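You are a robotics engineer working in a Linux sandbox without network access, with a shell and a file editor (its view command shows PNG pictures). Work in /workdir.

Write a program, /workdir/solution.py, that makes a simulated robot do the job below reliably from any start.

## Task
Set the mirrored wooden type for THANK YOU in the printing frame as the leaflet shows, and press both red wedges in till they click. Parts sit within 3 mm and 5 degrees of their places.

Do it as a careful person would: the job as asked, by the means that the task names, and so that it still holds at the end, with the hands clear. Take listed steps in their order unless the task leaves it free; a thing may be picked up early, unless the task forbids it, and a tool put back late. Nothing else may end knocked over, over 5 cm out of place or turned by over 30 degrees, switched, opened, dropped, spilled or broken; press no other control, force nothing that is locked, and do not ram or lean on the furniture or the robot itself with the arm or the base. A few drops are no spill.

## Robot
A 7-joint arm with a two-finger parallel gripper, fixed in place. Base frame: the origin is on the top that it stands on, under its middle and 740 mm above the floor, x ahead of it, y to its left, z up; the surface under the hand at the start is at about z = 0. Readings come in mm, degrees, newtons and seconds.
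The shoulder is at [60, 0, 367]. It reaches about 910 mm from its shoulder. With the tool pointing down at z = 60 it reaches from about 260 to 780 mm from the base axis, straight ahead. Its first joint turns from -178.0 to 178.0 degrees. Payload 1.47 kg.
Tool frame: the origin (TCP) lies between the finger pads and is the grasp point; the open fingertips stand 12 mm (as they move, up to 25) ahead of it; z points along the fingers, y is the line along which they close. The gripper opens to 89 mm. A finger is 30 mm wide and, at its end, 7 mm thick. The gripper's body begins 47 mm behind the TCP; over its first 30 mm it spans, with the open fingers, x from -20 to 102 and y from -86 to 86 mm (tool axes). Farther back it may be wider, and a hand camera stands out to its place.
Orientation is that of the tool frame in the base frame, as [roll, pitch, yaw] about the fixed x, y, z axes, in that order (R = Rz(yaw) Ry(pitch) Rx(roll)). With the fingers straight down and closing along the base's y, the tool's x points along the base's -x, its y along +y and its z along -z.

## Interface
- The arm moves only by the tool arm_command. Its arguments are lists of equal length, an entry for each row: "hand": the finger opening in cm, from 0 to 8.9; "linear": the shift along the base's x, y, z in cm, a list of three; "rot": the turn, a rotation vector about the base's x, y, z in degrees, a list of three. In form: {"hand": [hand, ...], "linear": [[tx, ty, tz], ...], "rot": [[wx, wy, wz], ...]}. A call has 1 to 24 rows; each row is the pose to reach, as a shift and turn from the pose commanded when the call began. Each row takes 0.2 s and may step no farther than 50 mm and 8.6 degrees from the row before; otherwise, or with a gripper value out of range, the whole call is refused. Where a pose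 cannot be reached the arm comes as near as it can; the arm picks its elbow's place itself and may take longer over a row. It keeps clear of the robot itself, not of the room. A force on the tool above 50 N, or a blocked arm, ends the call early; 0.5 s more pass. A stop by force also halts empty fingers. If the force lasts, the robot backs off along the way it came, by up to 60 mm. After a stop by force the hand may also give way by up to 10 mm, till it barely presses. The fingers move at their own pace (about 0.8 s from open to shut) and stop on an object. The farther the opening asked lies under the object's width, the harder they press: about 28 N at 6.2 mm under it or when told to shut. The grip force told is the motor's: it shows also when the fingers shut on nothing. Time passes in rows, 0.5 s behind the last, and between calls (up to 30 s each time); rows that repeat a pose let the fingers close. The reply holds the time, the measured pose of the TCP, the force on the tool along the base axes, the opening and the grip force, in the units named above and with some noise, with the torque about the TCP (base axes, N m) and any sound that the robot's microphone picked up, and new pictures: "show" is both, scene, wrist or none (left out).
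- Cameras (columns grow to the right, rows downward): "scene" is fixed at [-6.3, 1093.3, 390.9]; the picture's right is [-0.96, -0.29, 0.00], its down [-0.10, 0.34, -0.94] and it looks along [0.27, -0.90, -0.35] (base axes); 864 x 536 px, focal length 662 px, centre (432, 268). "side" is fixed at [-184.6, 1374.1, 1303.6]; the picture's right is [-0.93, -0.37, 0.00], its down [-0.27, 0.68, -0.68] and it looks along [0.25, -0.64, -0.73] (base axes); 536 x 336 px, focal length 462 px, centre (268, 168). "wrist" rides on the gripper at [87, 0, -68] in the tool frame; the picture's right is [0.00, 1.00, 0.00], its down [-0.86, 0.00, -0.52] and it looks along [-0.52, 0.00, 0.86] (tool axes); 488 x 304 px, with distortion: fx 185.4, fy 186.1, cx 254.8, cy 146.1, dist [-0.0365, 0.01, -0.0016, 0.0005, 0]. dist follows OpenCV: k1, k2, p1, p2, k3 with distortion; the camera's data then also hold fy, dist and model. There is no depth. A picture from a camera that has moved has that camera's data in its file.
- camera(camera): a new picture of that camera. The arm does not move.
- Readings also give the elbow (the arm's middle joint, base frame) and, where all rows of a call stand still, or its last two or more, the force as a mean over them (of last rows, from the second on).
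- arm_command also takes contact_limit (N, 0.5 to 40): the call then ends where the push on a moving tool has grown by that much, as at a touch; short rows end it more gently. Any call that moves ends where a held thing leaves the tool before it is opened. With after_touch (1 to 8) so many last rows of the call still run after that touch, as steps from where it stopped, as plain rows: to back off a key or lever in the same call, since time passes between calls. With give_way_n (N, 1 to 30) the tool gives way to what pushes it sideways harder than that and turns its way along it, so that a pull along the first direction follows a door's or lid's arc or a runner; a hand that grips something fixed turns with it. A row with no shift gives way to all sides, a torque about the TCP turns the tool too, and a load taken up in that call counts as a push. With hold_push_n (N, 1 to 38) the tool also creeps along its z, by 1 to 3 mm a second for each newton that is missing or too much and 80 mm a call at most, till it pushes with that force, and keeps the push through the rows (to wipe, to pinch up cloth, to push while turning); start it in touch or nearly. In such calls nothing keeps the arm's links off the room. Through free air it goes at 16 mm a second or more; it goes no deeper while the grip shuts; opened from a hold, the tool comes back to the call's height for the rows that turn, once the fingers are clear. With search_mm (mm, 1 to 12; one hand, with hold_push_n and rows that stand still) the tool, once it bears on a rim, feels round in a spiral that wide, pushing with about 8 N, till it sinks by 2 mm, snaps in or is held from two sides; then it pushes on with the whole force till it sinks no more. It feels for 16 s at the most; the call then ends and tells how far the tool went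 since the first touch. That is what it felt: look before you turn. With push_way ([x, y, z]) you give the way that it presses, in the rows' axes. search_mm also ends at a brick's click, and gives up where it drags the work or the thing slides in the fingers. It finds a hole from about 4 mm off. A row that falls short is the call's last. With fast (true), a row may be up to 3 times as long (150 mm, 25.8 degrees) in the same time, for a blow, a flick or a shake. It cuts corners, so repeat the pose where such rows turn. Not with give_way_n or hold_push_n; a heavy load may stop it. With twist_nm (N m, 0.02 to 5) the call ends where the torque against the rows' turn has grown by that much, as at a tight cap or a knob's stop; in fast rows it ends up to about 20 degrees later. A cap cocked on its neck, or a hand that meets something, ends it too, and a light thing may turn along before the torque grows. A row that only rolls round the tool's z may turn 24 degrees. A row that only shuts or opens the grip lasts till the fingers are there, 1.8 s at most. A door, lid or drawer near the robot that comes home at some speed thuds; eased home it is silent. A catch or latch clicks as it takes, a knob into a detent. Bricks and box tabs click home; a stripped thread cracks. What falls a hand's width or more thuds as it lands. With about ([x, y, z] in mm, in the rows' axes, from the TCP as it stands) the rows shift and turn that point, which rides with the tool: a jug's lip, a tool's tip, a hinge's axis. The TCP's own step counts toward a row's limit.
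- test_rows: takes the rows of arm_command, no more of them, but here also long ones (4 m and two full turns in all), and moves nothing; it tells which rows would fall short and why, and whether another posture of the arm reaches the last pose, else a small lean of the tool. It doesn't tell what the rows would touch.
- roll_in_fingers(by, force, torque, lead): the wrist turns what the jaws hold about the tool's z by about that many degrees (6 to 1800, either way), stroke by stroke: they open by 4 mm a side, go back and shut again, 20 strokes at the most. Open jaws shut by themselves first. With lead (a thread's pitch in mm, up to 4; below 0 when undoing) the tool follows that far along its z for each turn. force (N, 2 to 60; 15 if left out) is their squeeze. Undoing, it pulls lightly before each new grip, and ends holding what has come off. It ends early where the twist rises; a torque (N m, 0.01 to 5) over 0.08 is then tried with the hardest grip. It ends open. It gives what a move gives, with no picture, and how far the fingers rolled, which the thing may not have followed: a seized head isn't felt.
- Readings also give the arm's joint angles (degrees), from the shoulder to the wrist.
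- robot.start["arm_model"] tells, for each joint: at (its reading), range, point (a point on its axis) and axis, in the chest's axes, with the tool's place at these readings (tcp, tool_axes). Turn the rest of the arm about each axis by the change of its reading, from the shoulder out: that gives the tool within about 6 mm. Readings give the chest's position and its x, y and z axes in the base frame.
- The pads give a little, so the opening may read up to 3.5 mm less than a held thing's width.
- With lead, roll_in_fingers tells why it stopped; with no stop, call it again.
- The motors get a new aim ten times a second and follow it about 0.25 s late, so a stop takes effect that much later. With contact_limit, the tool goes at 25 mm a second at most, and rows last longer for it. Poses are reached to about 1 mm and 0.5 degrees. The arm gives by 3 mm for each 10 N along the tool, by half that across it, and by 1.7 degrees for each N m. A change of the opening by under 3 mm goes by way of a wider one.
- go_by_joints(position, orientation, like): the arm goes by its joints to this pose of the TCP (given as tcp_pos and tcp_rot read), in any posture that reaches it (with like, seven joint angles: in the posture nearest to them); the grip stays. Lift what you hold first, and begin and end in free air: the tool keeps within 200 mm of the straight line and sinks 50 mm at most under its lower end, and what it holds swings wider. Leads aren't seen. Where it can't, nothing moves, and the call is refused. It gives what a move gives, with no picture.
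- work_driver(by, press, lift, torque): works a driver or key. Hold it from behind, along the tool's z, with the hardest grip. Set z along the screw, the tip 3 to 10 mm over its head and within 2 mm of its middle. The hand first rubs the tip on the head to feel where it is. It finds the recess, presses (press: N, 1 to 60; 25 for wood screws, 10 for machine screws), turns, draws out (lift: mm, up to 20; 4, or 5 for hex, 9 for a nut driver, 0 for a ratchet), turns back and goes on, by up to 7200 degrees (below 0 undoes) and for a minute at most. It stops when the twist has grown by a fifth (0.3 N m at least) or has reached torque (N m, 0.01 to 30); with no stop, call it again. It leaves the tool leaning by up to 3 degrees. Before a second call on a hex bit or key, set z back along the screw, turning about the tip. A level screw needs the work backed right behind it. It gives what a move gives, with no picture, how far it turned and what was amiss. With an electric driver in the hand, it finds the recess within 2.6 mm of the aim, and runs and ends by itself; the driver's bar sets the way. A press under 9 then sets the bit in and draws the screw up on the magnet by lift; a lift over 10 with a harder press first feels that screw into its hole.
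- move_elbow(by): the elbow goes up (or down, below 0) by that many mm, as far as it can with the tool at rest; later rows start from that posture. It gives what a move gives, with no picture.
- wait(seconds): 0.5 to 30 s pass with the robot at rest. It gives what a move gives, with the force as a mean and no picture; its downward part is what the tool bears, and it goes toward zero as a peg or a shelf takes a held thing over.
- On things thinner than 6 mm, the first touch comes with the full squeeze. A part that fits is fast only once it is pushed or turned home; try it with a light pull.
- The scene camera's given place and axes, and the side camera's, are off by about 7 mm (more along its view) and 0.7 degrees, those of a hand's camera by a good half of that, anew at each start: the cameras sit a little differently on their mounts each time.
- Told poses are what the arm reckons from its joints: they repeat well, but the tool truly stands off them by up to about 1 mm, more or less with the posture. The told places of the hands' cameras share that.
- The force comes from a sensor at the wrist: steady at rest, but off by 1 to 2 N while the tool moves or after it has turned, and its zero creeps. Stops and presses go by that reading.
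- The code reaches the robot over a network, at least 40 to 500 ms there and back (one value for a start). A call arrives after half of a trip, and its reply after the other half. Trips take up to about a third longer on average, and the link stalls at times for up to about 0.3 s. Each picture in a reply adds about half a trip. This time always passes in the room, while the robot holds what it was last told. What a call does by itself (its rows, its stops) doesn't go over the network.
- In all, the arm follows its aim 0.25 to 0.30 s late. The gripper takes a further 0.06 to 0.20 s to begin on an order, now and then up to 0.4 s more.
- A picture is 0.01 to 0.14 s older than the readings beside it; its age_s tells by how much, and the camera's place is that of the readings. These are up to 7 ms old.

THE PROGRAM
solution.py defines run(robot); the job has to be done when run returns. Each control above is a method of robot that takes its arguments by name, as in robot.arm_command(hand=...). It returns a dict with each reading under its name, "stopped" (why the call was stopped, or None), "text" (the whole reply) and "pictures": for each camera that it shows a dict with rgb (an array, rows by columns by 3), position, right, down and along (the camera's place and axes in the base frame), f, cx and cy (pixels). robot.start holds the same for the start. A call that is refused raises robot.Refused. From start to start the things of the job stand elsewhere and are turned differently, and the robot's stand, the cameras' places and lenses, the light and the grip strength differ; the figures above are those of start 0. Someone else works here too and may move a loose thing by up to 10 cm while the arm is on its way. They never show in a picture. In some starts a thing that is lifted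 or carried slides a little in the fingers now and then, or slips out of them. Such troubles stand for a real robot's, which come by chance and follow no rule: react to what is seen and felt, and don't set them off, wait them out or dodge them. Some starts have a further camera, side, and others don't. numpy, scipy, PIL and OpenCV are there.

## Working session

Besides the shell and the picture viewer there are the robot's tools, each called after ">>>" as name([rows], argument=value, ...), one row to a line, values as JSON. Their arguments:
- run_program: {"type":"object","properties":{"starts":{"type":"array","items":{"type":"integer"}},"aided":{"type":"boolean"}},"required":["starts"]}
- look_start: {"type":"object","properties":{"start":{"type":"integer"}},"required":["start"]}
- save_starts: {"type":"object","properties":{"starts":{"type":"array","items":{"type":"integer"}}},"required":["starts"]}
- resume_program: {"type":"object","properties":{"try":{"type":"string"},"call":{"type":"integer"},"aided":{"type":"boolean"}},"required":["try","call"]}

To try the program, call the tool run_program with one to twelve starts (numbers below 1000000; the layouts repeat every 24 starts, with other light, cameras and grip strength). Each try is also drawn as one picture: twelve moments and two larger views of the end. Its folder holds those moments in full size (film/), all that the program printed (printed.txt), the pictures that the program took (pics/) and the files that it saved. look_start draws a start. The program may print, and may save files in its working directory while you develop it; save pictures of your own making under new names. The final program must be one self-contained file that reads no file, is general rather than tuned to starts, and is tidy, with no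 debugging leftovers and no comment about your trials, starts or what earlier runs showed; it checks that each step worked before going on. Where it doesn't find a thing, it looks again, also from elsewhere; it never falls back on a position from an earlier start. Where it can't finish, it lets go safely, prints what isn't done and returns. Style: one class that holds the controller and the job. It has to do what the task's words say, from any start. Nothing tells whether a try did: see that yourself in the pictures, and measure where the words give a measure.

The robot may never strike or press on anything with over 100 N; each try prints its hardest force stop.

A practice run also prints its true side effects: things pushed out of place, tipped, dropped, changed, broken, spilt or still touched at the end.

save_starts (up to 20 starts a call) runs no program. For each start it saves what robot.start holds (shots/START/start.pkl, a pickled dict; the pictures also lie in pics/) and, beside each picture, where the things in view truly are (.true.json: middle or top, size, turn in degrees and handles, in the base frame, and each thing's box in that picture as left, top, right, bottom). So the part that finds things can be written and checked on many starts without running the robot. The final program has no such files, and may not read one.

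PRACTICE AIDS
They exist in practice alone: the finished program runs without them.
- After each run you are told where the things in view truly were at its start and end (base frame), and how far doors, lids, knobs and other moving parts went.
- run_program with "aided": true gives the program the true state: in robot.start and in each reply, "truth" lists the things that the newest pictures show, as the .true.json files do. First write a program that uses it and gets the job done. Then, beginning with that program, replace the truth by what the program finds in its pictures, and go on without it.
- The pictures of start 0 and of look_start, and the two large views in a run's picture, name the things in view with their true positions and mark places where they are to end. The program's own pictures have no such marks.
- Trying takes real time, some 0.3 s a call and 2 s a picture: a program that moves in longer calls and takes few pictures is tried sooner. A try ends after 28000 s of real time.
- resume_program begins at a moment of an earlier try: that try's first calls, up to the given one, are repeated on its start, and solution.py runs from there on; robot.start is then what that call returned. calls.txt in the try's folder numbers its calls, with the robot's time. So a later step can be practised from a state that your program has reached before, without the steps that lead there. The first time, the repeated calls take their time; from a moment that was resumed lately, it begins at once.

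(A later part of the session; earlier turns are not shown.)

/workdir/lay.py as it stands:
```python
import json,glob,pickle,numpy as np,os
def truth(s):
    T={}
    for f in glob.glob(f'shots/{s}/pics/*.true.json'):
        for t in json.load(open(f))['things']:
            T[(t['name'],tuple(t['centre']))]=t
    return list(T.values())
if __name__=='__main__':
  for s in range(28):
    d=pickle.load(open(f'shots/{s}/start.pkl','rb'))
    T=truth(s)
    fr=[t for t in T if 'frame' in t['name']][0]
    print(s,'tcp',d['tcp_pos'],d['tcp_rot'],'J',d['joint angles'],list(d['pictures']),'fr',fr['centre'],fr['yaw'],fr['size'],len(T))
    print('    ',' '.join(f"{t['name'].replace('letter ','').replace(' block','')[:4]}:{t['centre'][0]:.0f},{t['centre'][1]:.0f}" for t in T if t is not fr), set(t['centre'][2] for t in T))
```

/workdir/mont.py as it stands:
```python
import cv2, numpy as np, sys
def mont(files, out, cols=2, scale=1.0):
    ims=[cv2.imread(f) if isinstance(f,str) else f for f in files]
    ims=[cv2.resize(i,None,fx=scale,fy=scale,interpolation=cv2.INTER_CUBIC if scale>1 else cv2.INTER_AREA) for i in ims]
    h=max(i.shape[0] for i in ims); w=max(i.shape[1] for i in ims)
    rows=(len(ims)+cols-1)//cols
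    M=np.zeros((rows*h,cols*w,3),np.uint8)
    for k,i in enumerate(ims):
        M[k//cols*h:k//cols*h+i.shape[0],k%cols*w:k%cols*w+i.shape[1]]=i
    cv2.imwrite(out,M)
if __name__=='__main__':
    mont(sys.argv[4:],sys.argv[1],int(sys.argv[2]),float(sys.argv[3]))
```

```bash
cd /workdir; sed -i "s/fr=\[t for t in T if 'frame' in t\['name'\]\]\[0\]/fr=([t for t in T if 'frame' in t['name']]+[dict(centre=0,yaw=0,size=0)])[0]/; s/range(28)/range(10,28)/" lay.py; python3 lay.py; python3 -c "
from lay import *
for t in truth(1): print(t)
for t in truth(10): print(t)
"; python3 mont.py v/a.png 3 0.75 shots/{7,8,9,10,11,12,13,14,15,16,17,18}/pics/000_scene.png
```

```text
10 tcp [-153.2, 437.3, 271.0] [179.9, 0.0, -180.0] J [95.1, 7.1, 21.6, 118.6, -3.2, 54.8, -61.6] ['scene', 'wrist', 'side'] fr 0 0 0 11
     t:245,575 h:296,242 a:231,641 n:371,366 k:354,615 y:195,212 o:87,628 u:390,687 diam:362,458 lock:411,553 lock:86,430 {11.0, 12.0}
11 tcp [315.8, 375.4, 278.3] [-180.0, 0.0, 179.9] J [50.0, 0.3, 5.7, 125.1, 0.0, 54.7, -124.2] ['scene', 'wrist', 'side'] fr [442.0, 95.0, 9.0] -135.0 [209.0, 136.0, 18.0] 13
     t:574,209 h:363,-301 a:545,375 n:537,22 k:464,283 y:251,121 o:756,283 u:632,387 diam:284,-60 lock:691,240 lock:360,-132 e:667,316 {9.0, 11.0, 12.0}
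12 tcp [409.5, -225.4, 279.7] [180.0, 0.0, 180.0] J [-40.4, -7.0, 7.4, 132.7, 1.1, 54.2, 146.3] ['scene', 'wrist', 'side'] fr [430.0, -245.0, 9.0] -180.0 [209.0, 136.0, 18.0] 15
     t:546,-369 h:314,-106 a:640,-307 n:383,-363 k:847,-222 y:217,-423 o:577,-199 u:615,-374 diam:182,-327 lock:262,-287 lock:426,-421 prin:421,-580 l:115,-250 e:745,-248 {9.0, 11.0, 12.0, 133.0}
13 tcp [245.9, 265.6, 327.8] [-179.9, 0.0, 179.9] J [47.9, -28.9, 6.3, 143.7, 3.3, 65.2, -127.8] ['scene', 'wrist', 'side'] fr [371.0, 166.0, 9.0] -135.0 [209.0, 136.0, 18.0] 12
     t:474,324 h:374,-45 a:562,172 n:303,3 k:715,227 y:207,275 o:653,188 u:586,320 diam:326,-146 lock:522,97 lock:262,210 {9.0, 11.0, 12.0}
14 tcp [315.8, 388.8, 273.4] [180.0, 0.0, -180.0] J [49.8, 2.7, 7.0, 123.0, -0.4, 54.3, -123.0] ['scene', 'wrist', 'side'] fr [230.0, 378.0, 9.0] -135.0 [209.0, 136.0, 18.0] 14
     t:140,565 h:70,500 a:541,480 n:169,126 k:631,459 y:257,210 o:372,505 u:406,640 diam:337,238 lock:332,619 lock:406,363 prin:524,192 e:455,599 {9.0, 11.0, 12.0, 133.0}
15 tcp [261.6, 332.0, 296.6] [-180.0, 0.0, 180.0] J [52.4, -13.6, 6.0, 136.4, 1.7, 57.1, -122.6] ['scene', 'wrist', 'side'] fr [371.0, 237.0, 9.0] -135.0 [209.0, 136.0, 18.0] 13
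     t:472,454 h:530,196 a:601,261 n:394,399 k:642,384 y:317,47 o:568,325 u:687,242 diam:243,87 lock:169,58 lock:415,110 l:152,11 {9.0, 11.0, 12.0}
16 tcp [35.0, 431.4, 241.2] [-180.0, 0.2, -179.6] J [87.6, -0.4, 5.8, 132.6, -0.2, 47.9, -86.9] ['scene', 'wrist', 'side'] fr [145.0, 480.0, 9.0] -90.0 [209.0, 136.0, 18.0] 14
     t:296,586 h:189,238 a:261,523 n:28,438 k:137,665 y:66,318 o:238,777 u:303,678 diam:349,265 lock:312,373 lock:208,344 l:150,165 e:148,795 {9.0, 11.0, 12.0}
17 tcp [521.3, -115.6, 239.1] [-180.0, 0.0, 180.0] J [-119.1, -49.5, 91.3, 119.3, 53.7, 70.5, 128.5] ['scene', 'wrist', 'side'] fr [371.0, 166.0, 9.0] -135.0 [209.0, 136.0, 18.0] 14
     t:519,62 h:232,8 a:530,227 n:199,95 k:322,366 y:407,-47 o:533,334 u:467,281 diam:434,-142 lock:588,254 lock:451,89 prin:678,3 l:152,-60 {9.0, 11.0, 12.0, 133.0}
18 tcp [129.9, 465.2, 281.4] [-180.0, 0.0, 180.0] J [76.1, 3.0, 5.4, 121.2, -0.3, 55.8, -98.3] ['scene', 'wrist', 'side'] fr [245.0, 280.0, 9.0] -90.0 [209.0, 136.0, 18.0] 13
     t:347,665 h:437,-13 a:314,470 n:334,45 k:222,485 y:224,108 o:380,594 u:386,287 diam:314,-109 lock:442,385 lock:392,181 e:248,595 {9.0, 11.0, 12.0}
19 tcp [224.1, 320.5, 292.7] [180.0, 0.0, 180.0] J [55.5, -19.1, 7.0, 142.0, 2.7, 57.0, -119.3] ['scene', 'wrist', 'side'] fr [245.0, 280.0, 9.0] -90.0 [209.0, 136.0, 18.0] 14
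     t:419,255 h:336,63 a:112,411 n:216,58 k:412,426 y:263,435 o:283,714 u:320,558 diam:413,-52 lock:355,146 lock:347,316 e:248,595 prin:567,262 {9.0, 11.0, 12.0, 133.0}
20 tcp [397.0, 317.3, 280.8] [-180.0, 0.0, 180.0] J [36.8, 1.7, 6.5, 122.9, -0.2, 55.4, -136.6] ['scene', 'wrist', 'side'] fr [520.0, 245.0, 9.0] 0.0 [209.0, 136.0, 18.0] 14
     t:280,326 h:807,361 a:168,476 n:461,379 k:340,210 y:656,392 o:366,306 u:123,277 diam:754,242 lock:703,338 lock:540,363 e:205,248 prin:512,580 {9.0, 11.0, 12.0, 133.0}
21 tcp [452.7, -95.3, 344.8] [-180.0, 0.0, -180.0] J [-100.8, -50.6, 65.8, 124.2, 45.1, 84.6, 128.6] ['scene', 'wrist', 'side'] fr [280.0, -245.0, 9.0] -180.0 [209.0, 136.0, 18.0] 13
     t:461,-344 h:99,-288 a:557,-325 n:196,-64 k:384,-83 y:173,-422 o:706,-314 u:380,-401 diam:14,-324 lock:64,-399 lock:264,-389 e:595,-248 {9.0, 11.0, 12.0}
22 tcp [390.9, 168.5, 296.7] [-180.0, 0.0, 180.0] J [57.7, -19.4, -28.9, 139.3, -10.9, 58.3, -144.0] ['scene', 'wrist', 'side'] fr [520.0, 145.0, 9.0] 0.0 [209.0, 136.0, 18.0] 14
     t:175,363 h:461,282 a:342,115 n:682,9 k:337,216 y:653,337 o:428,33 u:342,317 diam:549,291 lock:239,294 lock:725,279 e:205,148 prin:437,497 {9.0, 11.0, 12.0, 133.0}
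23 tcp [437.9, 140.8, 313.1] [180.0, -0.1, -179.9] J [96.2, -33.7, -66.1, 129.8, -33.0, 68.9, -132.7] ['scene', 'wrist', 'side'] fr [371.0, 25.0, 9.0] -135.0 [209.0, 136.0, 18.0] 14
     t:418,235 h:522,-79 a:697,125 n:228,-64 k:592,109 y:307,-159 o:698,224 u:481,125 diam:181,-288 lock:592,29 lock:365,-209 e:596,245 prin:608,-207 {9.0, 11.0, 12.0, 133.0}
24 tcp [406.3, 347.3, 328.8] [179.9, 0.0, 180.0] J [38.0, 3.9, 7.2, 112.0, -0.5, 64.0, -134.6] ['scene', 'wrist', 'side'] fr [195.0, 330.0, 9.0] -90.0 [209.0, 136.0, 18.0] 12
     t:270,619 h:329,436 a:348,523 n:272,150 k:45,602 o:240,535 u:351,606 diam:398,67 lock:294,76 lock:66,513 prin:537,363 {9.0, 11.0, 12.0, 133.0}
25 tcp [367.3, 291.5, 291.5] [180.0, 0.0, 180.0] J [37.9, -6.4, 5.4, 130.2, 0.7, 56.2, -137.0] ['scene', 'wrist', 'side'] fr [420.0, 245.0, 9.0] 0.0 [209.0, 136.0, 18.0] 14
     t:610,304 h:597,210 a:147,528 n:449,369 k:273,319 y:719,398 o:141,340 u:316,81 diam:703,314 lock:555,418 lock:357,361 prin:500,580 e:105,248 {9.0, 11.0, 12.0, 133.0}
26 tcp [-72.2, 362.0, 247.5] [-180.0, 0.0, 180.0] J [104.6, -9.8, 5.4, 141.5, 1.3, 48.2, -70.9] ['scene', 'wrist', 'side'] fr [145.0, 380.0, 9.0] -90.0 [209.0, 136.0, 18.0] 12
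     t:136,787 h:422,129 a:273,616 n:311,440 k:-14,526 y:221,106 o:165,575 u:-15,681 diam:288,299 lock:251,548 lock:51,523 {9.0, 11.0, 12.0}
27 tcp [254.2, 466.6, 310.1] [-180.0, 0.0, 179.9] J [61.7, 7.7, 6.0, 110.6, -0.9, 61.8, -111.9] ['scene', 'wrist', 'side'] fr [95.0, 430.0, 9.0] -90.0 [209.0, 136.0, 18.0] 14
     t:219,661 h:246,399 a:193,594 n:-16,514 k:75,602 y:244,143 o:289,722 u:237,470 diam:134,251 lock:250,309 lock:199,255 prin:413,427 e:98,745 {9.0, 11.0, 12.0, 133.0}
{'name': 'letter t block', 'centre': [610.0, 304.0, 12.0], 'size': [30.0, 40.0, 23.0], 'yaw': -18.0, 'tilt': 0, 'foot_top_z': [0.0, 23.0], 'box': [519, 361, 564, 396]}
{'name': 'letter h block', 'centre': [597.0, 210.0, 12.0], 'size': [33.0, 40.0, 23.0], 'yaw': 36.0, 'tilt': 0, 'foot_top_z': [0.0, 23.0], 'box': [439, 375, 483, 419]}
{'name': 'letter a block', 'centre': [147.0, 528.0, 12.0], 'size': [34.0, 40.0, 23.0], 'yaw': -160.0, 'tilt': 0, 'foot_top_z': [0.0, 23.0], 'box': [469, 201, 499, 223]}
{'name': 'letter n block', 'centre': [449.0, 369.0, 12.0], 'size': [35.0, 40.0, 23.0], 'yaw': 134.0, 'tilt': 0, 'foot_top_z': [0.0, 23.0], 'box': [489, 289, 525, 320]}
{'name': 'letter k block', 'centre': [273.0, 319.0, 12.0], 'size': [32.0, 40.0, 23.0], 'yaw': 27.0, 'tilt': 0, 'foot_top_z': [0.0, 23.0], 'box': [394, 250, 428, 275]}
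{'name': 'letter y block', 'centre': [719.0, 398.0, 12.0], 'size': [34.0, 40.0, 23.0], 'yaw': -47.0, 'tilt': 0, 'foot_top_z': [0.0, 23.0], 'box': [656, 384, 700, 425]}
{'name': 'letter o block', 'centre': [141.0, 340.0, 12.0], 'size': [36.0, 40.0, 23.0], 'yaw': 127.0, 'tilt': 0, 'foot_top_z': [0.0, 23.0], 'box': [369, 220, 401, 243]}
{'name': 'letter u block', 'centre': [316.0, 81.0, 12.0], 'size': [31.0, 40.0, 23.0], 'yaw': 152.0, 'tilt': 0, 'foot_top_z': [0.0, 23.0], 'box': [243, 301, 281, 328]}
{'name': 'diamond block', 'centre': [703.0, 314.0, 12.0], 'size': [64.0, 40.0, 23.0], 'yaw': -9.0, 'tilt': 0, 'foot_top_z': [0.0, 23.0], 'box': [571, 391, 641, 452]}
{'name': 'locking wedge', 'centre': [555.0, 418.0, 11.0], 'size': [16.0, 39.0, 21.0], 'yaw': -10.0, 'tilt': 0, 'foot_top_z': [0.0, 21.0], 'box': [572, 318, 607, 342]}
{'name': 'locking wedge', 'centre': [357.0, 361.0, 11.0], 'size': [16.0, 39.0, 21.0], 'yaw': -18.0, 'tilt': 0, 'foot_top_z': [0.0, 21.0], 'box': [450, 269, 480, 289]}
{'name': 'printing frame', 'centre': [420.0, 245.0, 9.0], 'size': [209.0, 136.0, 18.0], 'yaw': 0.0, 'tilt': 0, 'foot_top_z': [0.0, 18.0], 'box': [332, 271, 504, 380]}
{'name': 'letter l block', 'centre': [735.0, 250.0, 12.0], 'size': [28.0, 40.0, 23.0], 'yaw': 6.0, 'tilt': 0, 'foot_top_z': [0.0, 23.0], 'box': [548, 435, 602, 485]}
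{'name': 'printing leaflet', 'centre': [500.0, 580.0, 133.0], 'size': [420.0, 193.0, 265.0], 'yaw': -1.0, 'tilt': 0, 'foot_top_z': [0.0, 265.0], 'box': [511, 69, 864, 384]}
{'name': 'letter t block', 'centre': [245.0, 575.0, 12.0], 'size': [30.0, 40.0, 23.0], 'yaw': -131.0, 'tilt': 0, 'foot_top_z': [0.0, 23.0], 'box': [297, 376, 328, 407]}
{'name': 'letter h block', 'centre': [296.0, 242.0, 12.0], 'size': [33.0, 40.0, 23.0], 'yaw': -164.0, 'tilt': 0, 'foot_top_z': [0.0, 23.0], 'box': [463, 316, 494, 339]}
{'name': 'letter a block', 'centre': [231.0, 641.0, 12.0], 'size': [34.0, 40.0, 23.0], 'yaw': -155.0, 'tilt': 0, 'foot_top_z': [0.0, 23.0], 'box': [246, 393, 293, 428]}
{'name': 'letter n block', 'centre': [371.0, 366.0, 12.0], 'size': [35.0, 40.0, 23.0], 'yaw': -167.0, 'tilt': 0, 'foot_top_z': [0.0, 23.0], 'box': [366, 321, 401, 345]}
{'name': 'letter k block', 'centre': [354.0, 615.0, 12.0], 'size': [32.0, 40.0, 23.0], 'yaw': -19.0, 'tilt': 0, 'foot_top_z': [0.0, 23.0], 'box': [218, 361, 256, 391]}
{'name': 'letter y block', 'centre': [195.0, 212.0, 12.0], 'size': [34.0, 40.0, 23.0], 'yaw': 46.0, 'tilt': 0, 'foot_top_z': [0.0, 23.0], 'box': [530, 326, 557, 349]}
{'name': 'letter o block', 'centre': [87.0, 628.0, 12.0], 'size': [36.0, 40.0, 23.0], 'yaw': -52.0, 'tilt': 0, 'foot_top_z': [0.0, 23.0], 'box': [333, 429, 383, 469]}
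{'name': 'letter u block', 'centre': [390.0, 687.0, 12.0], 'size': [31.0, 40.0, 23.0], 'yaw': 48.0, 'tilt': 0, 'foot_top_z': [0.0, 23.0], 'box': [149, 368, 187, 397]}
{'name': 'diamond block', 'centre': [362.0, 458.0, 12.0], 'size': [64.0, 40.0, 23.0], 'yaw': 114.0, 'tilt': 0, 'foot_top_z': [0.0, 23.0], 'box': [312, 333, 360, 361]}
{'name': 'locking wedge', 'centre': [411.0, 553.0, 11.0], 'size': [16.0, 39.0, 21.0], 'yaw': -157.0, 'tilt': 0, 'foot_top_z': [0.0, 21.0], 'box': [244, 343, 271, 366]}
{'name': 'locking wedge', 'centre': [86.0, 430.0, 11.0], 'size': [16.0, 39.0, 21.0], 'yaw': -149.0, 'tilt': 0, 'foot_top_z': [0.0, 21.0], 'box': [487, 382, 507, 412]}
```

View /workdir/v/a.png

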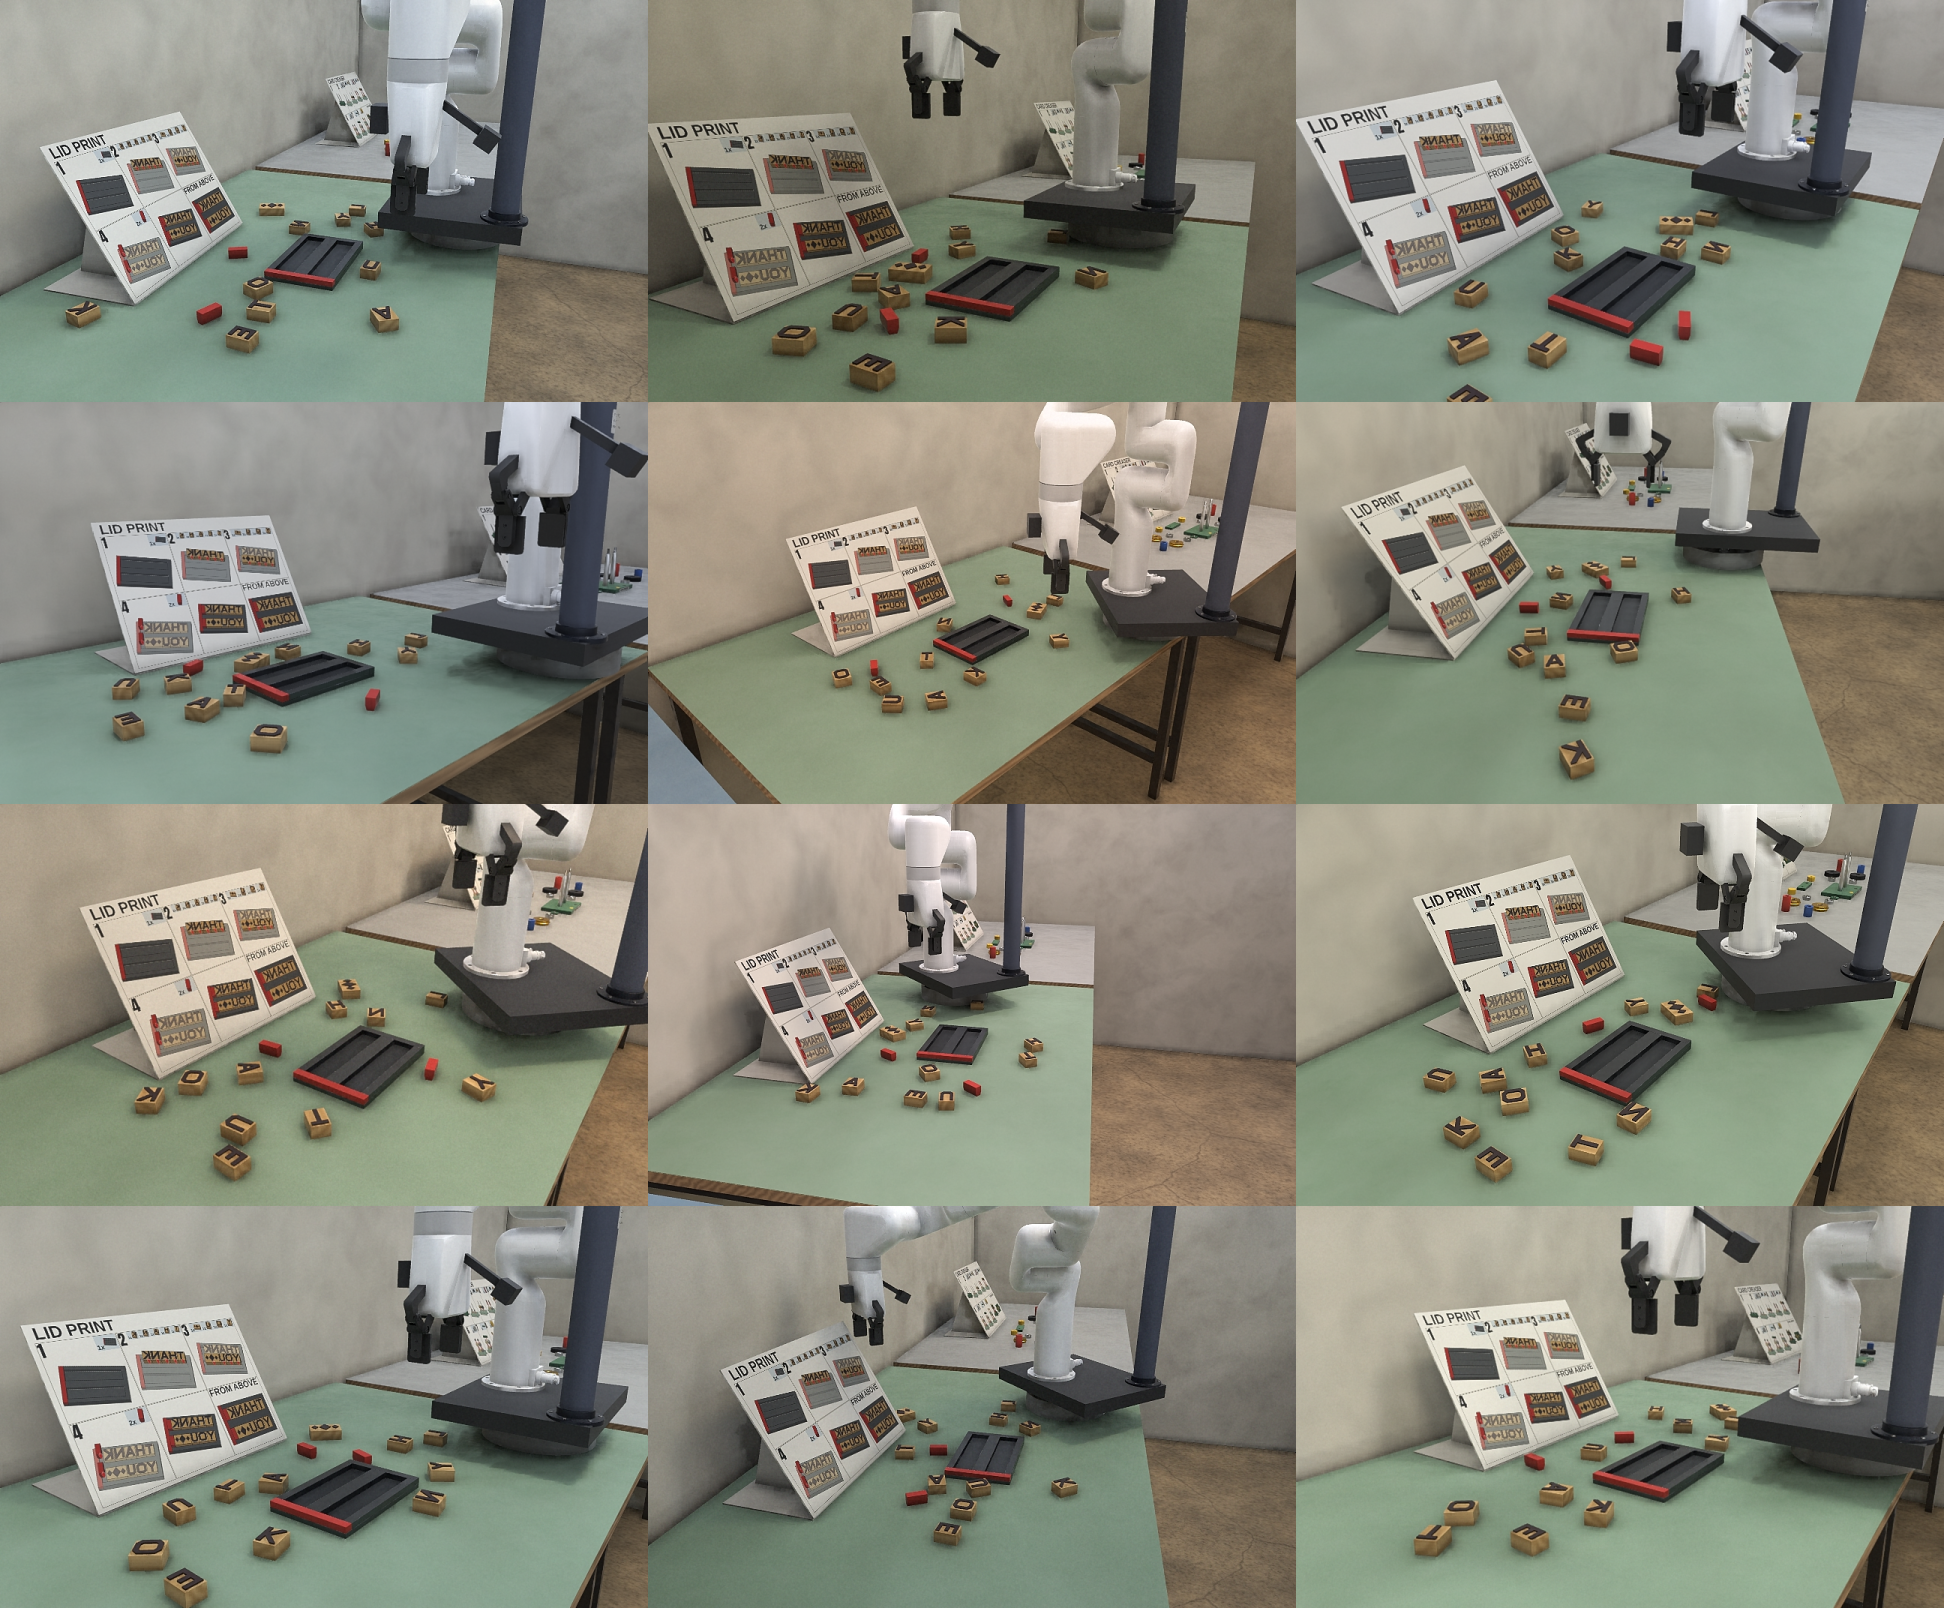

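```bash
cd /workdir; cat > base.py <<'E'
import numpy as np, pickle, cv2
from scipy.spatial.transform import Rotation as Rot
def down(yaw):
    """tool pointing down, its x (camera side) along base direction yaw"""
    c,s=np.cos(np.radians(yaw)),np.sin(np.radians(yaw))
    return np.array([[c,s,0],[s,-c,0],[0,0,-1.]])
class B:
    def __init__(s,robot):
        s.r=robot; s.last=robot.start; s.hand=s.last['gripper_width']/10; s.log=[]
        s.hand=min(8.9,s.hand)
    def pose(s):
        return np.array(s.last['tcp_pos'],float),Rot.from_euler('xyz',s.last['tcp_rot'],degrees=True).as_matrix()
    def go(s,p=None,R=None,hand=None,step=40,show=None,hold=0,**kw):
        p0,R0=s.pose()
        p=p0 if p is None else np.array(p,float); R=R0 if R is None else R
        if hand is not None: s.hand=hand
        w=Rot.from_matrix(R@R0.T).as_rotvec(degrees=True); d=p-p0
        n=int(max(1,np.ceil(np.linalg.norm(d)/step),np.ceil(np.linalg.norm(w)/8.4)))
        f=list(np.arange(1,n+1)/n)+[1]*hold
        if len(f)>24:
            s.go(p0+d/2,Rot.from_rotvec(w/2,degrees=True).as_matrix()@R0,step=step,**kw)
            return s.go(p,R,step=step,show=show,hold=hold,**kw)
        if show: kw['show']=show
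        s.last=s.r.arm_command(hand=[s.hand]*len(f),linear=[(d*k/10).tolist() for k in f],rot=[(w*k).tolist() for k in f],**kw)
        s.log.append(s.last)
        L=s.last
        print(len(s.log),'t',L['t'],L['tcp_pos'],L['tcp_rot'],'F',L['force'],'w',L['gripper_width'],L['finger_force'],L['stopped'],L['joint angles'])
        return L
    def save(s):
        pickle.dump([dict(x) for x in s.log],open('log.pkl','wb'))
E
cat > ex.py <<'E'
def run(robot):
    b=B(robot)
    T={t['name']:t for t in robot.start['truth']}
    fr=np.array(T['printing frame']['centre'])
    def look(target,yaw,dist,pitch=0):
        # camera axis through target; pitch=31 gives a straight-down camera
        R=down(yaw)@Rot.from_euler('y',pitch,degrees=True).as_matrix()
        cam=np.array(target,float)-dist*(R@np.array([-.52,0,.854]))
        p=cam-R@np.array([87,0,-68.])
        print(p)
        assert p[2]>45
        return b.go(p,R,show='both',hold=1)
    L=look(fr,180,200)
    print(L['text']); print(L.keys())
    look(fr,180,140,31)
    look(fr+[0,70,0],180,140,0)
    look(fr+[0,70,0],90,140,0)
    look(fr+[0,70,0],90,120,31)
    look(fr+[0,-70,0],90,140,0)
    look([66,513,11],90,140,0)
    look([66,513,11],157,135,0)
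    look([66,513,11],247,135,0)
    look([290,560,11],247,150,25)
    look(fr+[0,70,0],270,140,0)
    b.save()
E
cat base.py ex.py > solution.py
```

```text
(no output)
```

>>> run_program(starts=[0], aided=true)

```text
start 0: the program crashed; ended at 11 s after 4 calls; force stops 0; side effects: none; picture: runs/003_start0/film.png
truly, at the start (base frame, mm): letter t block middle [270.0, 619.0, 12.0], turned 126.0 degrees; letter h block middle [329.0, 436.0, 12.0], turned -167.0 degrees; letter a block middle [348.0, 523.0, 12.0], turned -141.0 degrees; letter n block middle [272.0, 150.0, 12.0], turned 24.0 degrees; letter k block middle [45.0, 602.0, 12.0], turned -108.0 degrees; letter y block middle [169.0, -45.0, 12.0], turned -3.0 degrees; letter o block middle [240.0, 535.0, 12.0], turned 65.0 degrees; letter u block middle [351.0, 606.0, 12.0], turned -13.0 degrees; diamond block middle [398.0, 67.0, 12.0], turned -111.0 degrees; locking wedge middle [294.0, 76.0, 11.0], turned -39.0 degrees; locking wedge middle [66.0, 513.0, 11.0], turned -113.0 degrees; printing frame middle [195.0, 330.0, 9.0], turned -90.0 degrees; letter e block middle [198.0, 645.0, 12.0], turned -94.0 degrees; letter l block middle [200.0, 15.0, 12.0], turned -84.0 degrees
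truly, at the end (base frame, mm): letter t block middle [270.0, 619.0, 12.0], turned 126.0 degrees; letter h block middle [329.0, 436.0, 12.0], turned -167.0 degrees; letter a block middle [348.0, 523.0, 12.0], turned -141.0 degrees; letter n block middle [272.0, 150.0, 12.0], turned 24.0 degrees; letter k block middle [45.0, 602.0, 12.0], turned -108.0 degrees; letter y block middle [169.0, -45.0, 12.0], turned -3.0 degrees; letter o block middle [240.0, 535.0, 12.0], turned 65.0 degrees; letter u block middle [351.0, 606.0, 12.0], turned -13.0 degrees; diamond block middle [398.0, 67.0, 12.0], turned -111.0 degrees; locking wedge middle [294.0, 76.0, 11.0], turned -39.0 degrees; locking wedge middle [66.0, 513.0, 11.0], turned -113.0 degrees; printing frame middle [195.0, 330.0, 9.0], turned -90.0 degrees; letter e block middle [198.0, 645.0, 12.0], turned -94.0 degrees; printing leaflet middle [537.0, 363.0, 133.0], turned -95.0 degrees; letter l block middle [200.0, 15.0, 12.0], turned -84.0 degrees
[178.  330.  111.8]
1 t 2.0 [177.8, 329.3, 111.3] [179.9, 0.1, -179.9] F [0.4, -0.3, 0.4] w 88.8 0.1 None [69.4, 6.0, 0.9, 153.9, -0.5, 20.0, -109.3]
t: 2.0
tcp_pos: [177.8, 329.3, 111.3]
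tcp_rot: [179.9, 0.1, -179.9]
force: [0.4, -0.3, 0.4]
torque: [0.04, 0.06, 0.01]
gripper_width: 88.8
finger_force: 0.1
joint angles: [69.4, 6.0, 0.9, 153.9, -0.5, 20.0, -109.3]
elbow: [88.2, 77.9, 653.0]
joints allow a turn about the tool's z of: [320.0, -70.0]
chest position: [0.1, 0.1, 367.0]
chest axes: [[1.0, 0.0, 0.0], [0.0, 1.0, 0.0], [0.0, 0.0, 1.0]]
dict_keys(['stopped', 'text', 't', 'tcp_pos', 'tcp_rot', 'force', 'torque', 'gripper_width', 'finger_force', 'joint angles', 'elbow', "joints allow a turn about the tool's z of", 'chest position', 'chest axes', 'truth', 'pictures'])
[233.72713881 330.          45.88200536]
2 t 4.3 [233.6, 330.3, 46.1] [179.9, -31.0, -179.9] F [-0.8, -0.6, 0.5] w 88.8 0.0 None [45.7, 31.3, 5.6, 129.3, 30.5, 44.1, -155.8]
[209.2  400.    60.56]
3 t 6.7 [209.5, 400.3, 60.9] [-179.7, -0.3, -179.9] F [0.2, -0.6, 0.1] w 88.8 0.1 None [77.5, 25.5, -6.7, 136.4, 9.6, 18.8, -117.8]
[195.   385.8   60.56]
4 t 10.4 [195.2, 385.8, 59.8] [179.9, 0.1, 89.6] F [0.9, -1.2, 2.6] w 88.8 0.1 None [99.4, 26.4, -23.9, 139.0, 32.5, 19.5, -42.9]
[195.         361.15517158  25.88519189]
Traceback (most recent call last):
  File "solution.py", line 48, in run
    look(fr+[0,70,0],90,120,31)
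    ~~~~^^^^^^^^^^^^^^^^^^^^^^^
  File "solution.py", line 41, in look
    assert p[2]>45
           ^^^^^^^
AssertionError
```

```bash
cd /workdir; ls runs/003_start0 runs/003_start0/*/; cat runs/003_start0/calls.txt; python3 mont.py v/a.png 2 2 runs/003_start0/pics/*wrist.png; cp runs/003_start0/pics/004_scene.png v/b.png
```

```text
runs/003_start0:
calls.txt
film
film.png
pics
printed.txt
solution.py

runs/003_start0/film/:
00_0s.png
01_0s.png
02_2s.png
03_2s.png
04_4s.png
05_4s.png
06_7s.png
07_7s.png
08_10s.png
09_10s.png
10_11s.png
11_11s.png

runs/003_start0/pics/:
000_scene.json
000_scene.png
000_side.json
000_side.png
000_wrist.json
000_wrist.png
001_scene.json
001_scene.png
001_wrist.json
001_wrist.png
002_scene.json
002_scene.png
002_wrist.json
002_wrist.png
003_scene.json
003_scene.png
003_wrist.json
003_wrist.png
004_scene.json
004_scene.png
004_wrist.json
004_wrist.png
1 2.0 s arm_command
2 4.3 s arm_command
3 6.7 s arm_command
4 10.4 s arm_command
```

View /workdir/v/a.png

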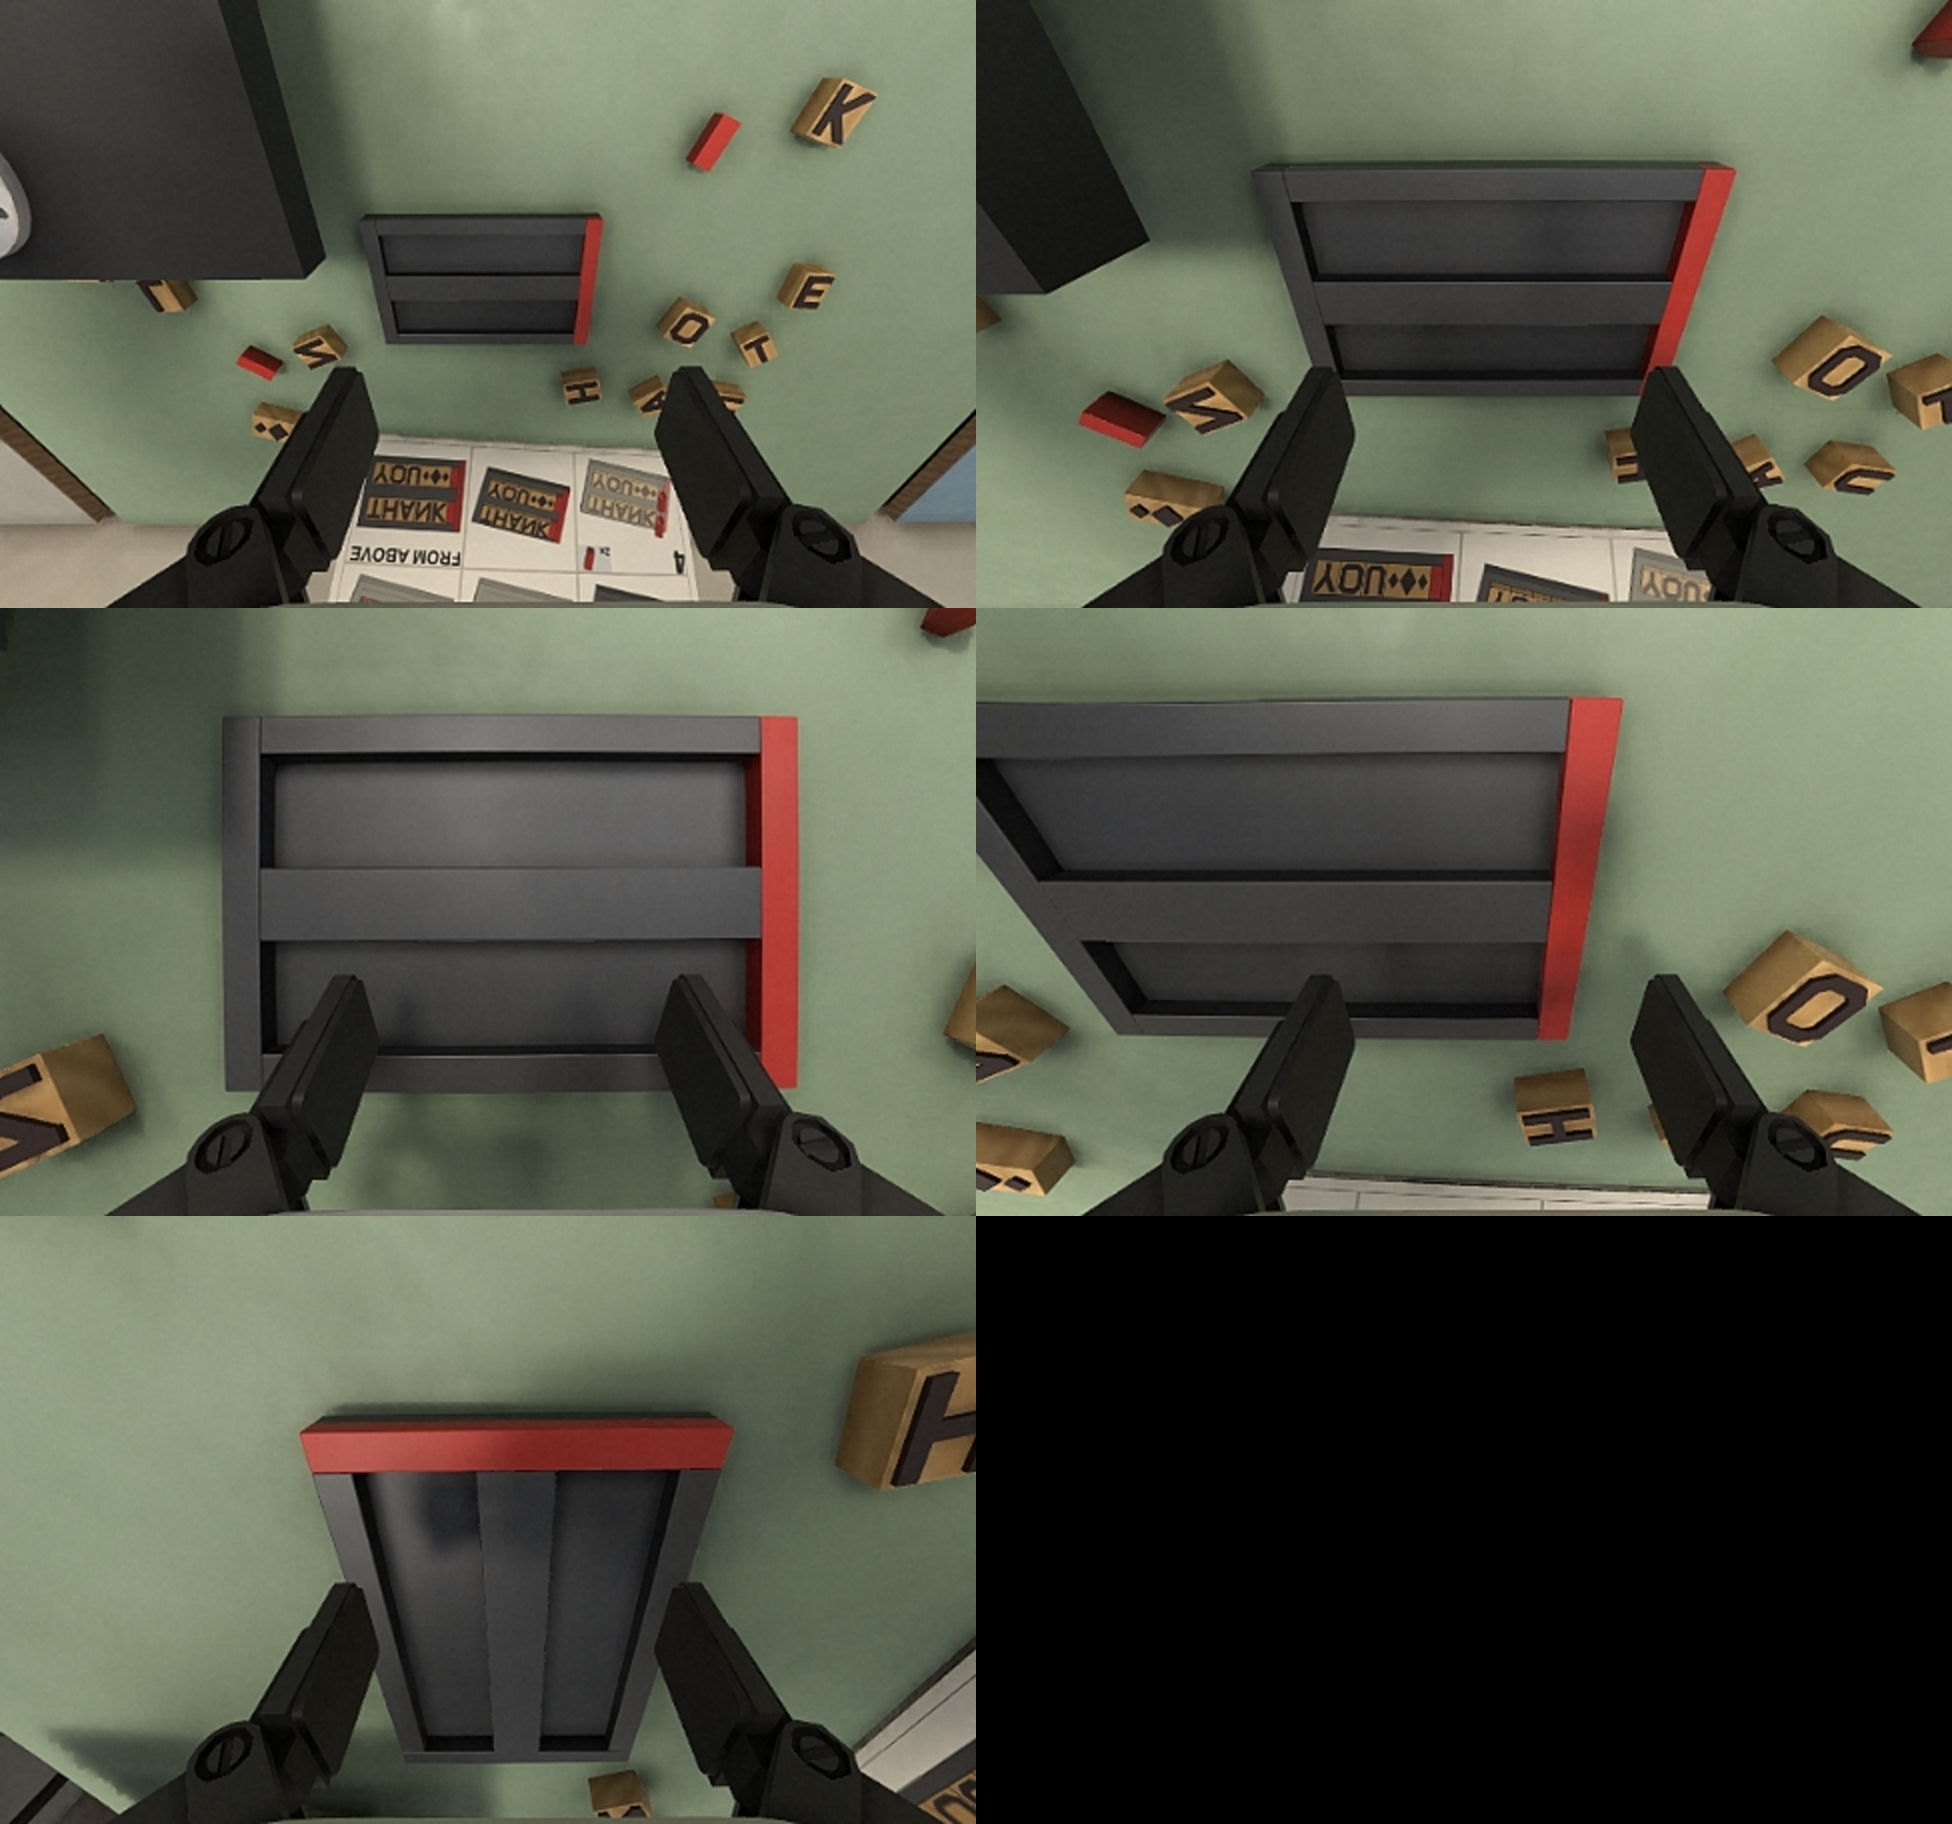

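```bash
cd /workdir; cat > ex.py <<'E'
def run(robot):
    b=B(robot)
    T={t['name']:t for t in robot.start['truth']}
    def look(target,yaw,dist,pitch=0,show='wrist'):
        R=down(yaw)@Rot.from_euler('y',pitch,degrees=True).as_matrix()
        cam=np.array(target,float)-dist*(R@np.array([-.52,0,.854]))
        p=cam-R@np.array([87,0,-68.])
        p[2]=max(p[2],50)
        return b.go(p,R,show=show,hold=1)
    b.go([60,400,60],down(180))
    for w in (8.9,6.5,5.5,4.6,4.0,3.4,2.4,1.6,0):
        b.go([60,400,35],hand=w,hold=3,show='both' if w in (4.0,0) else None)
        b.go([60,400,5],step=3,contact_limit=3)
        L=robot.wait(seconds=0.5); b.last=L; print('  w',w,L['tcp_pos'],L['force'])
        b.go([60,400,35])
    b.go([60,400,60])
    b.go([195,330,60],down(90))
    for p in ([195,330],[195+33.5,330]):
        b.go(p+[50],hold=1)
        b.go(p+[15],step=3,contact_limit=3)
        L=robot.wait(seconds=0.5); b.last=L; print('  probe',L['tcp_pos'],L['force'])
        b.go(p+[60])
    b.go(hand=8.9,hold=3)
    look([66,513,11],157,130,0)
    look([66,513,11],247,130,0)
    look([66,513,11],247,130,-25)
    for n in 'k e t o u a h n'.split()+['diamond']:
        t=T[f'letter {n} block' if len(n)==1 else 'diamond block']
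        c=np.array(t['centre']); 
        if n=='n': b.go([250,250,90])
        look(c+[0,0,11],180,130,31)
    b.save()
E
cat base.py ex.py > solution.py
```

```text
(no output)
```

>>> run_program(starts=[0], aided=true)

```text
start 0: the program ran to its end; ended at 114 s after 61 calls; force stops 0; side effects: none; picture: runs/004_start0/film.png
truly, at the start (base frame, mm): letter t block middle [270.0, 619.0, 12.0], turned 126.0 degrees; letter h block middle [329.0, 436.0, 12.0], turned -167.0 degrees; letter a block middle [348.0, 523.0, 12.0], turned -141.0 degrees; letter n block middle [272.0, 150.0, 12.0], turned 24.0 degrees; letter k block middle [45.0, 602.0, 12.0], turned -108.0 degrees; letter y block middle [169.0, -45.0, 12.0], turned -3.0 degrees; letter o block middle [240.0, 535.0, 12.0], turned 65.0 degrees; letter u block middle [351.0, 606.0, 12.0], turned -13.0 degrees; diamond block middle [398.0, 67.0, 12.0], turned -111.0 degrees; locking wedge middle [294.0, 76.0, 11.0], turned -39.0 degrees; locking wedge middle [66.0, 513.0, 11.0], turned -113.0 degrees; printing frame middle [195.0, 330.0, 9.0], turned -90.0 degrees; letter e block middle [198.0, 645.0, 12.0], turned -94.0 degrees; letter l block middle [200.0, 15.0, 12.0], turned -84.0 degrees
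truly, at the end (base frame, mm): letter t block middle [296.0, 567.0, 12.0], turned 128.0 degrees; letter h block middle [329.0, 436.0, 12.0], turned -167.0 degrees; letter a block middle [348.0, 523.0, 12.0], turned -141.0 degrees; letter n block middle [272.0, 150.0, 12.0], turned 24.0 degrees; letter k block middle [45.0, 602.0, 12.0], turned -108.0 degrees; letter y block middle [169.0, -45.0, 12.0], turned -3.0 degrees; letter o block middle [240.0, 535.0, 12.0], turned 65.0 degrees; letter u block middle [351.0, 606.0, 12.0], turned -13.0 degrees; diamond block middle [398.0, 67.0, 12.0], turned -111.0 degrees; locking wedge middle [294.0, 76.0, 11.0], turned -39.0 degrees; locking wedge middle [66.0, 513.0, 11.0], turned -113.0 degrees; letter l block middle [200.0, 15.0, 12.0], turned -84.0 degrees; printing leaflet middle [537.0, 363.0, 133.0], turned -95.0 degrees; printing frame middle [195.0, 330.0, 9.0], turned -90.0 degrees
7.5, 151.2, 12.8, 11.1, -31.7]
34 t 73.6 [229.5, 330.7, 50.2] [-179.9, 0.0, 89.9] F [-0.1, 0.3, 0.5] w 0.0 22.7 None [71.8, 22.0, -6.4, 147.5, 13.2, 10.9, -37.0]
35 t 76.1 [228.5, 330.4, 32.4] [-179.9, 0.0, 90.0] F [0.0, 0.1, 0.7] w 0.0 22.5 stopped in row 8: the force on the tool changed by as much as was asked; the commanded pose now lies on the row's line, as far along as the tool got [70.0, 25.7, -4.2, 146.6, 14.1, 8.0, -37.8]
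  probe [228.5, 330.4, 32.4] [0.2, 0.3, 0.2]
36 t 78.7 [228.1, 329.4, 59.5] [-179.9, 0.0, 90.0] F [0.2, -0.3, -0.7] w 0.0 22.4 None [72.6, 19.8, -7.3, 148.3, 11.9, 12.4, -35.9]
37 t 81.6 [228.5, 330.0, 59.6] [-179.9, 0.0, 90.0] F [0.0, 0.1, -0.3] w 88.8 0.1 None [72.5, 19.9, -7.3, 148.2, 11.8, 12.5, -35.9]
38 t 84.4 [83.9, 505.2, 54.2] [-179.7, 0.0, 156.9] F [-0.6, 0.7, -1.7] w 88.8 0.2 None [81.5, 35.5, 5.5, 118.8, -7.0, 26.3, -64.7]
39 t 88.1 [73.4, 530.8, 54.5] [-180.0, 0.2, -113.1] F [-0.9, 2.4, -4.2] w 88.8 0.0 None [65.2, 41.6, 23.3, 111.9, -29.5, 32.2, -138.3]
40 t 90.3 [65.6, 512.6, 58.5] [179.6, 24.8, -113.1] F [-0.1, 2.7, -4.4] w 88.8 0.0 None [116.9, 39.8, -34.3, 127.3, -63.9, -11.8, -87.8]
41 t 93.8 [84.4, 602.7, 49.2] [-179.9, -30.9, -179.9] F [-1.4, 1.1, -2.2] w 88.8 0.1 None [51.7, 62.1, 35.2, 85.6, -1.8, 47.6, -106.0]
42 t 96.0 [236.7, 643.9, 49.7] [179.9, -31.2, -179.8] F [-1.1, 1.1, -2.0] w 88.8 0.0 None [55.0, 83.1, 32.1, 36.5, -4.3, 77.0, -115.0]
43 t 98.5 [274.9, 630.2, 49.8] [179.8, -30.9, -179.9] F [-1.2, 1.4, -1.9] w 88.8 0.0 None [55.4, 88.5, 31.2, 24.1, -4.4, 84.2, -118.1]
44 t 100.6 [280.0, 534.2, 50.8] [179.8, -31.1, 179.9] F [-1.4, 0.8, -2.0] w 88.8 0.1 None [37.3, 61.3, 29.4, 80.4, 0.2, 59.9, -123.4]
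45 t 102.7 [350.2, 581.0, 49.3] [-179.8, -30.9, 179.8] F [-2.2, 1.2, -2.4] w 88.8 0.1 None [48.9, 86.5, 24.6, 26.3, 0.1, 86.8, -125.2]
46 t 104.6 [387.6, 522.7, 50.2] [-179.9, -31.0, 179.9] F [-1.3, 0.8, -2.0] w 88.8 0.1 None [36.6, 73.6, 26.9, 53.0, -2.8, 76.9, -129.1]
47 t 106.6 [367.5, 436.4, 50.9] [180.0, -30.9, -180.0] F [-1.5, 1.1, -1.6] w 88.8 0.3 None [24.4, 57.1, 28.4, 87.0, -2.4, 62.3, -132.9]
48 t 109.7 [250.9, 249.9, 89.5] [-179.8, -31.0, -179.8] F [-1.3, 0.8, -1.8] w 88.8 0.0 None [2.1, 23.3, 37.2, 140.7, 7.5, 45.2, -146.7]
49 t 111.6 [310.6, 150.0, 50.2] [179.7, -30.9, 179.9] F [-1.3, 1.0, -1.9] w 88.8 0.1 None [-4.3, 28.4, 25.3, 139.1, -0.9, 44.0, -157.7]
50 t 113.9 [437.4, 66.6, 49.8] [179.9, -31.3, -179.7] F [-1.4, 1.2, -2.0] w 88.8 0.0 None [-9.6, 38.9, 17.9, 115.4, -8.4, 58.9, -166.2]
```

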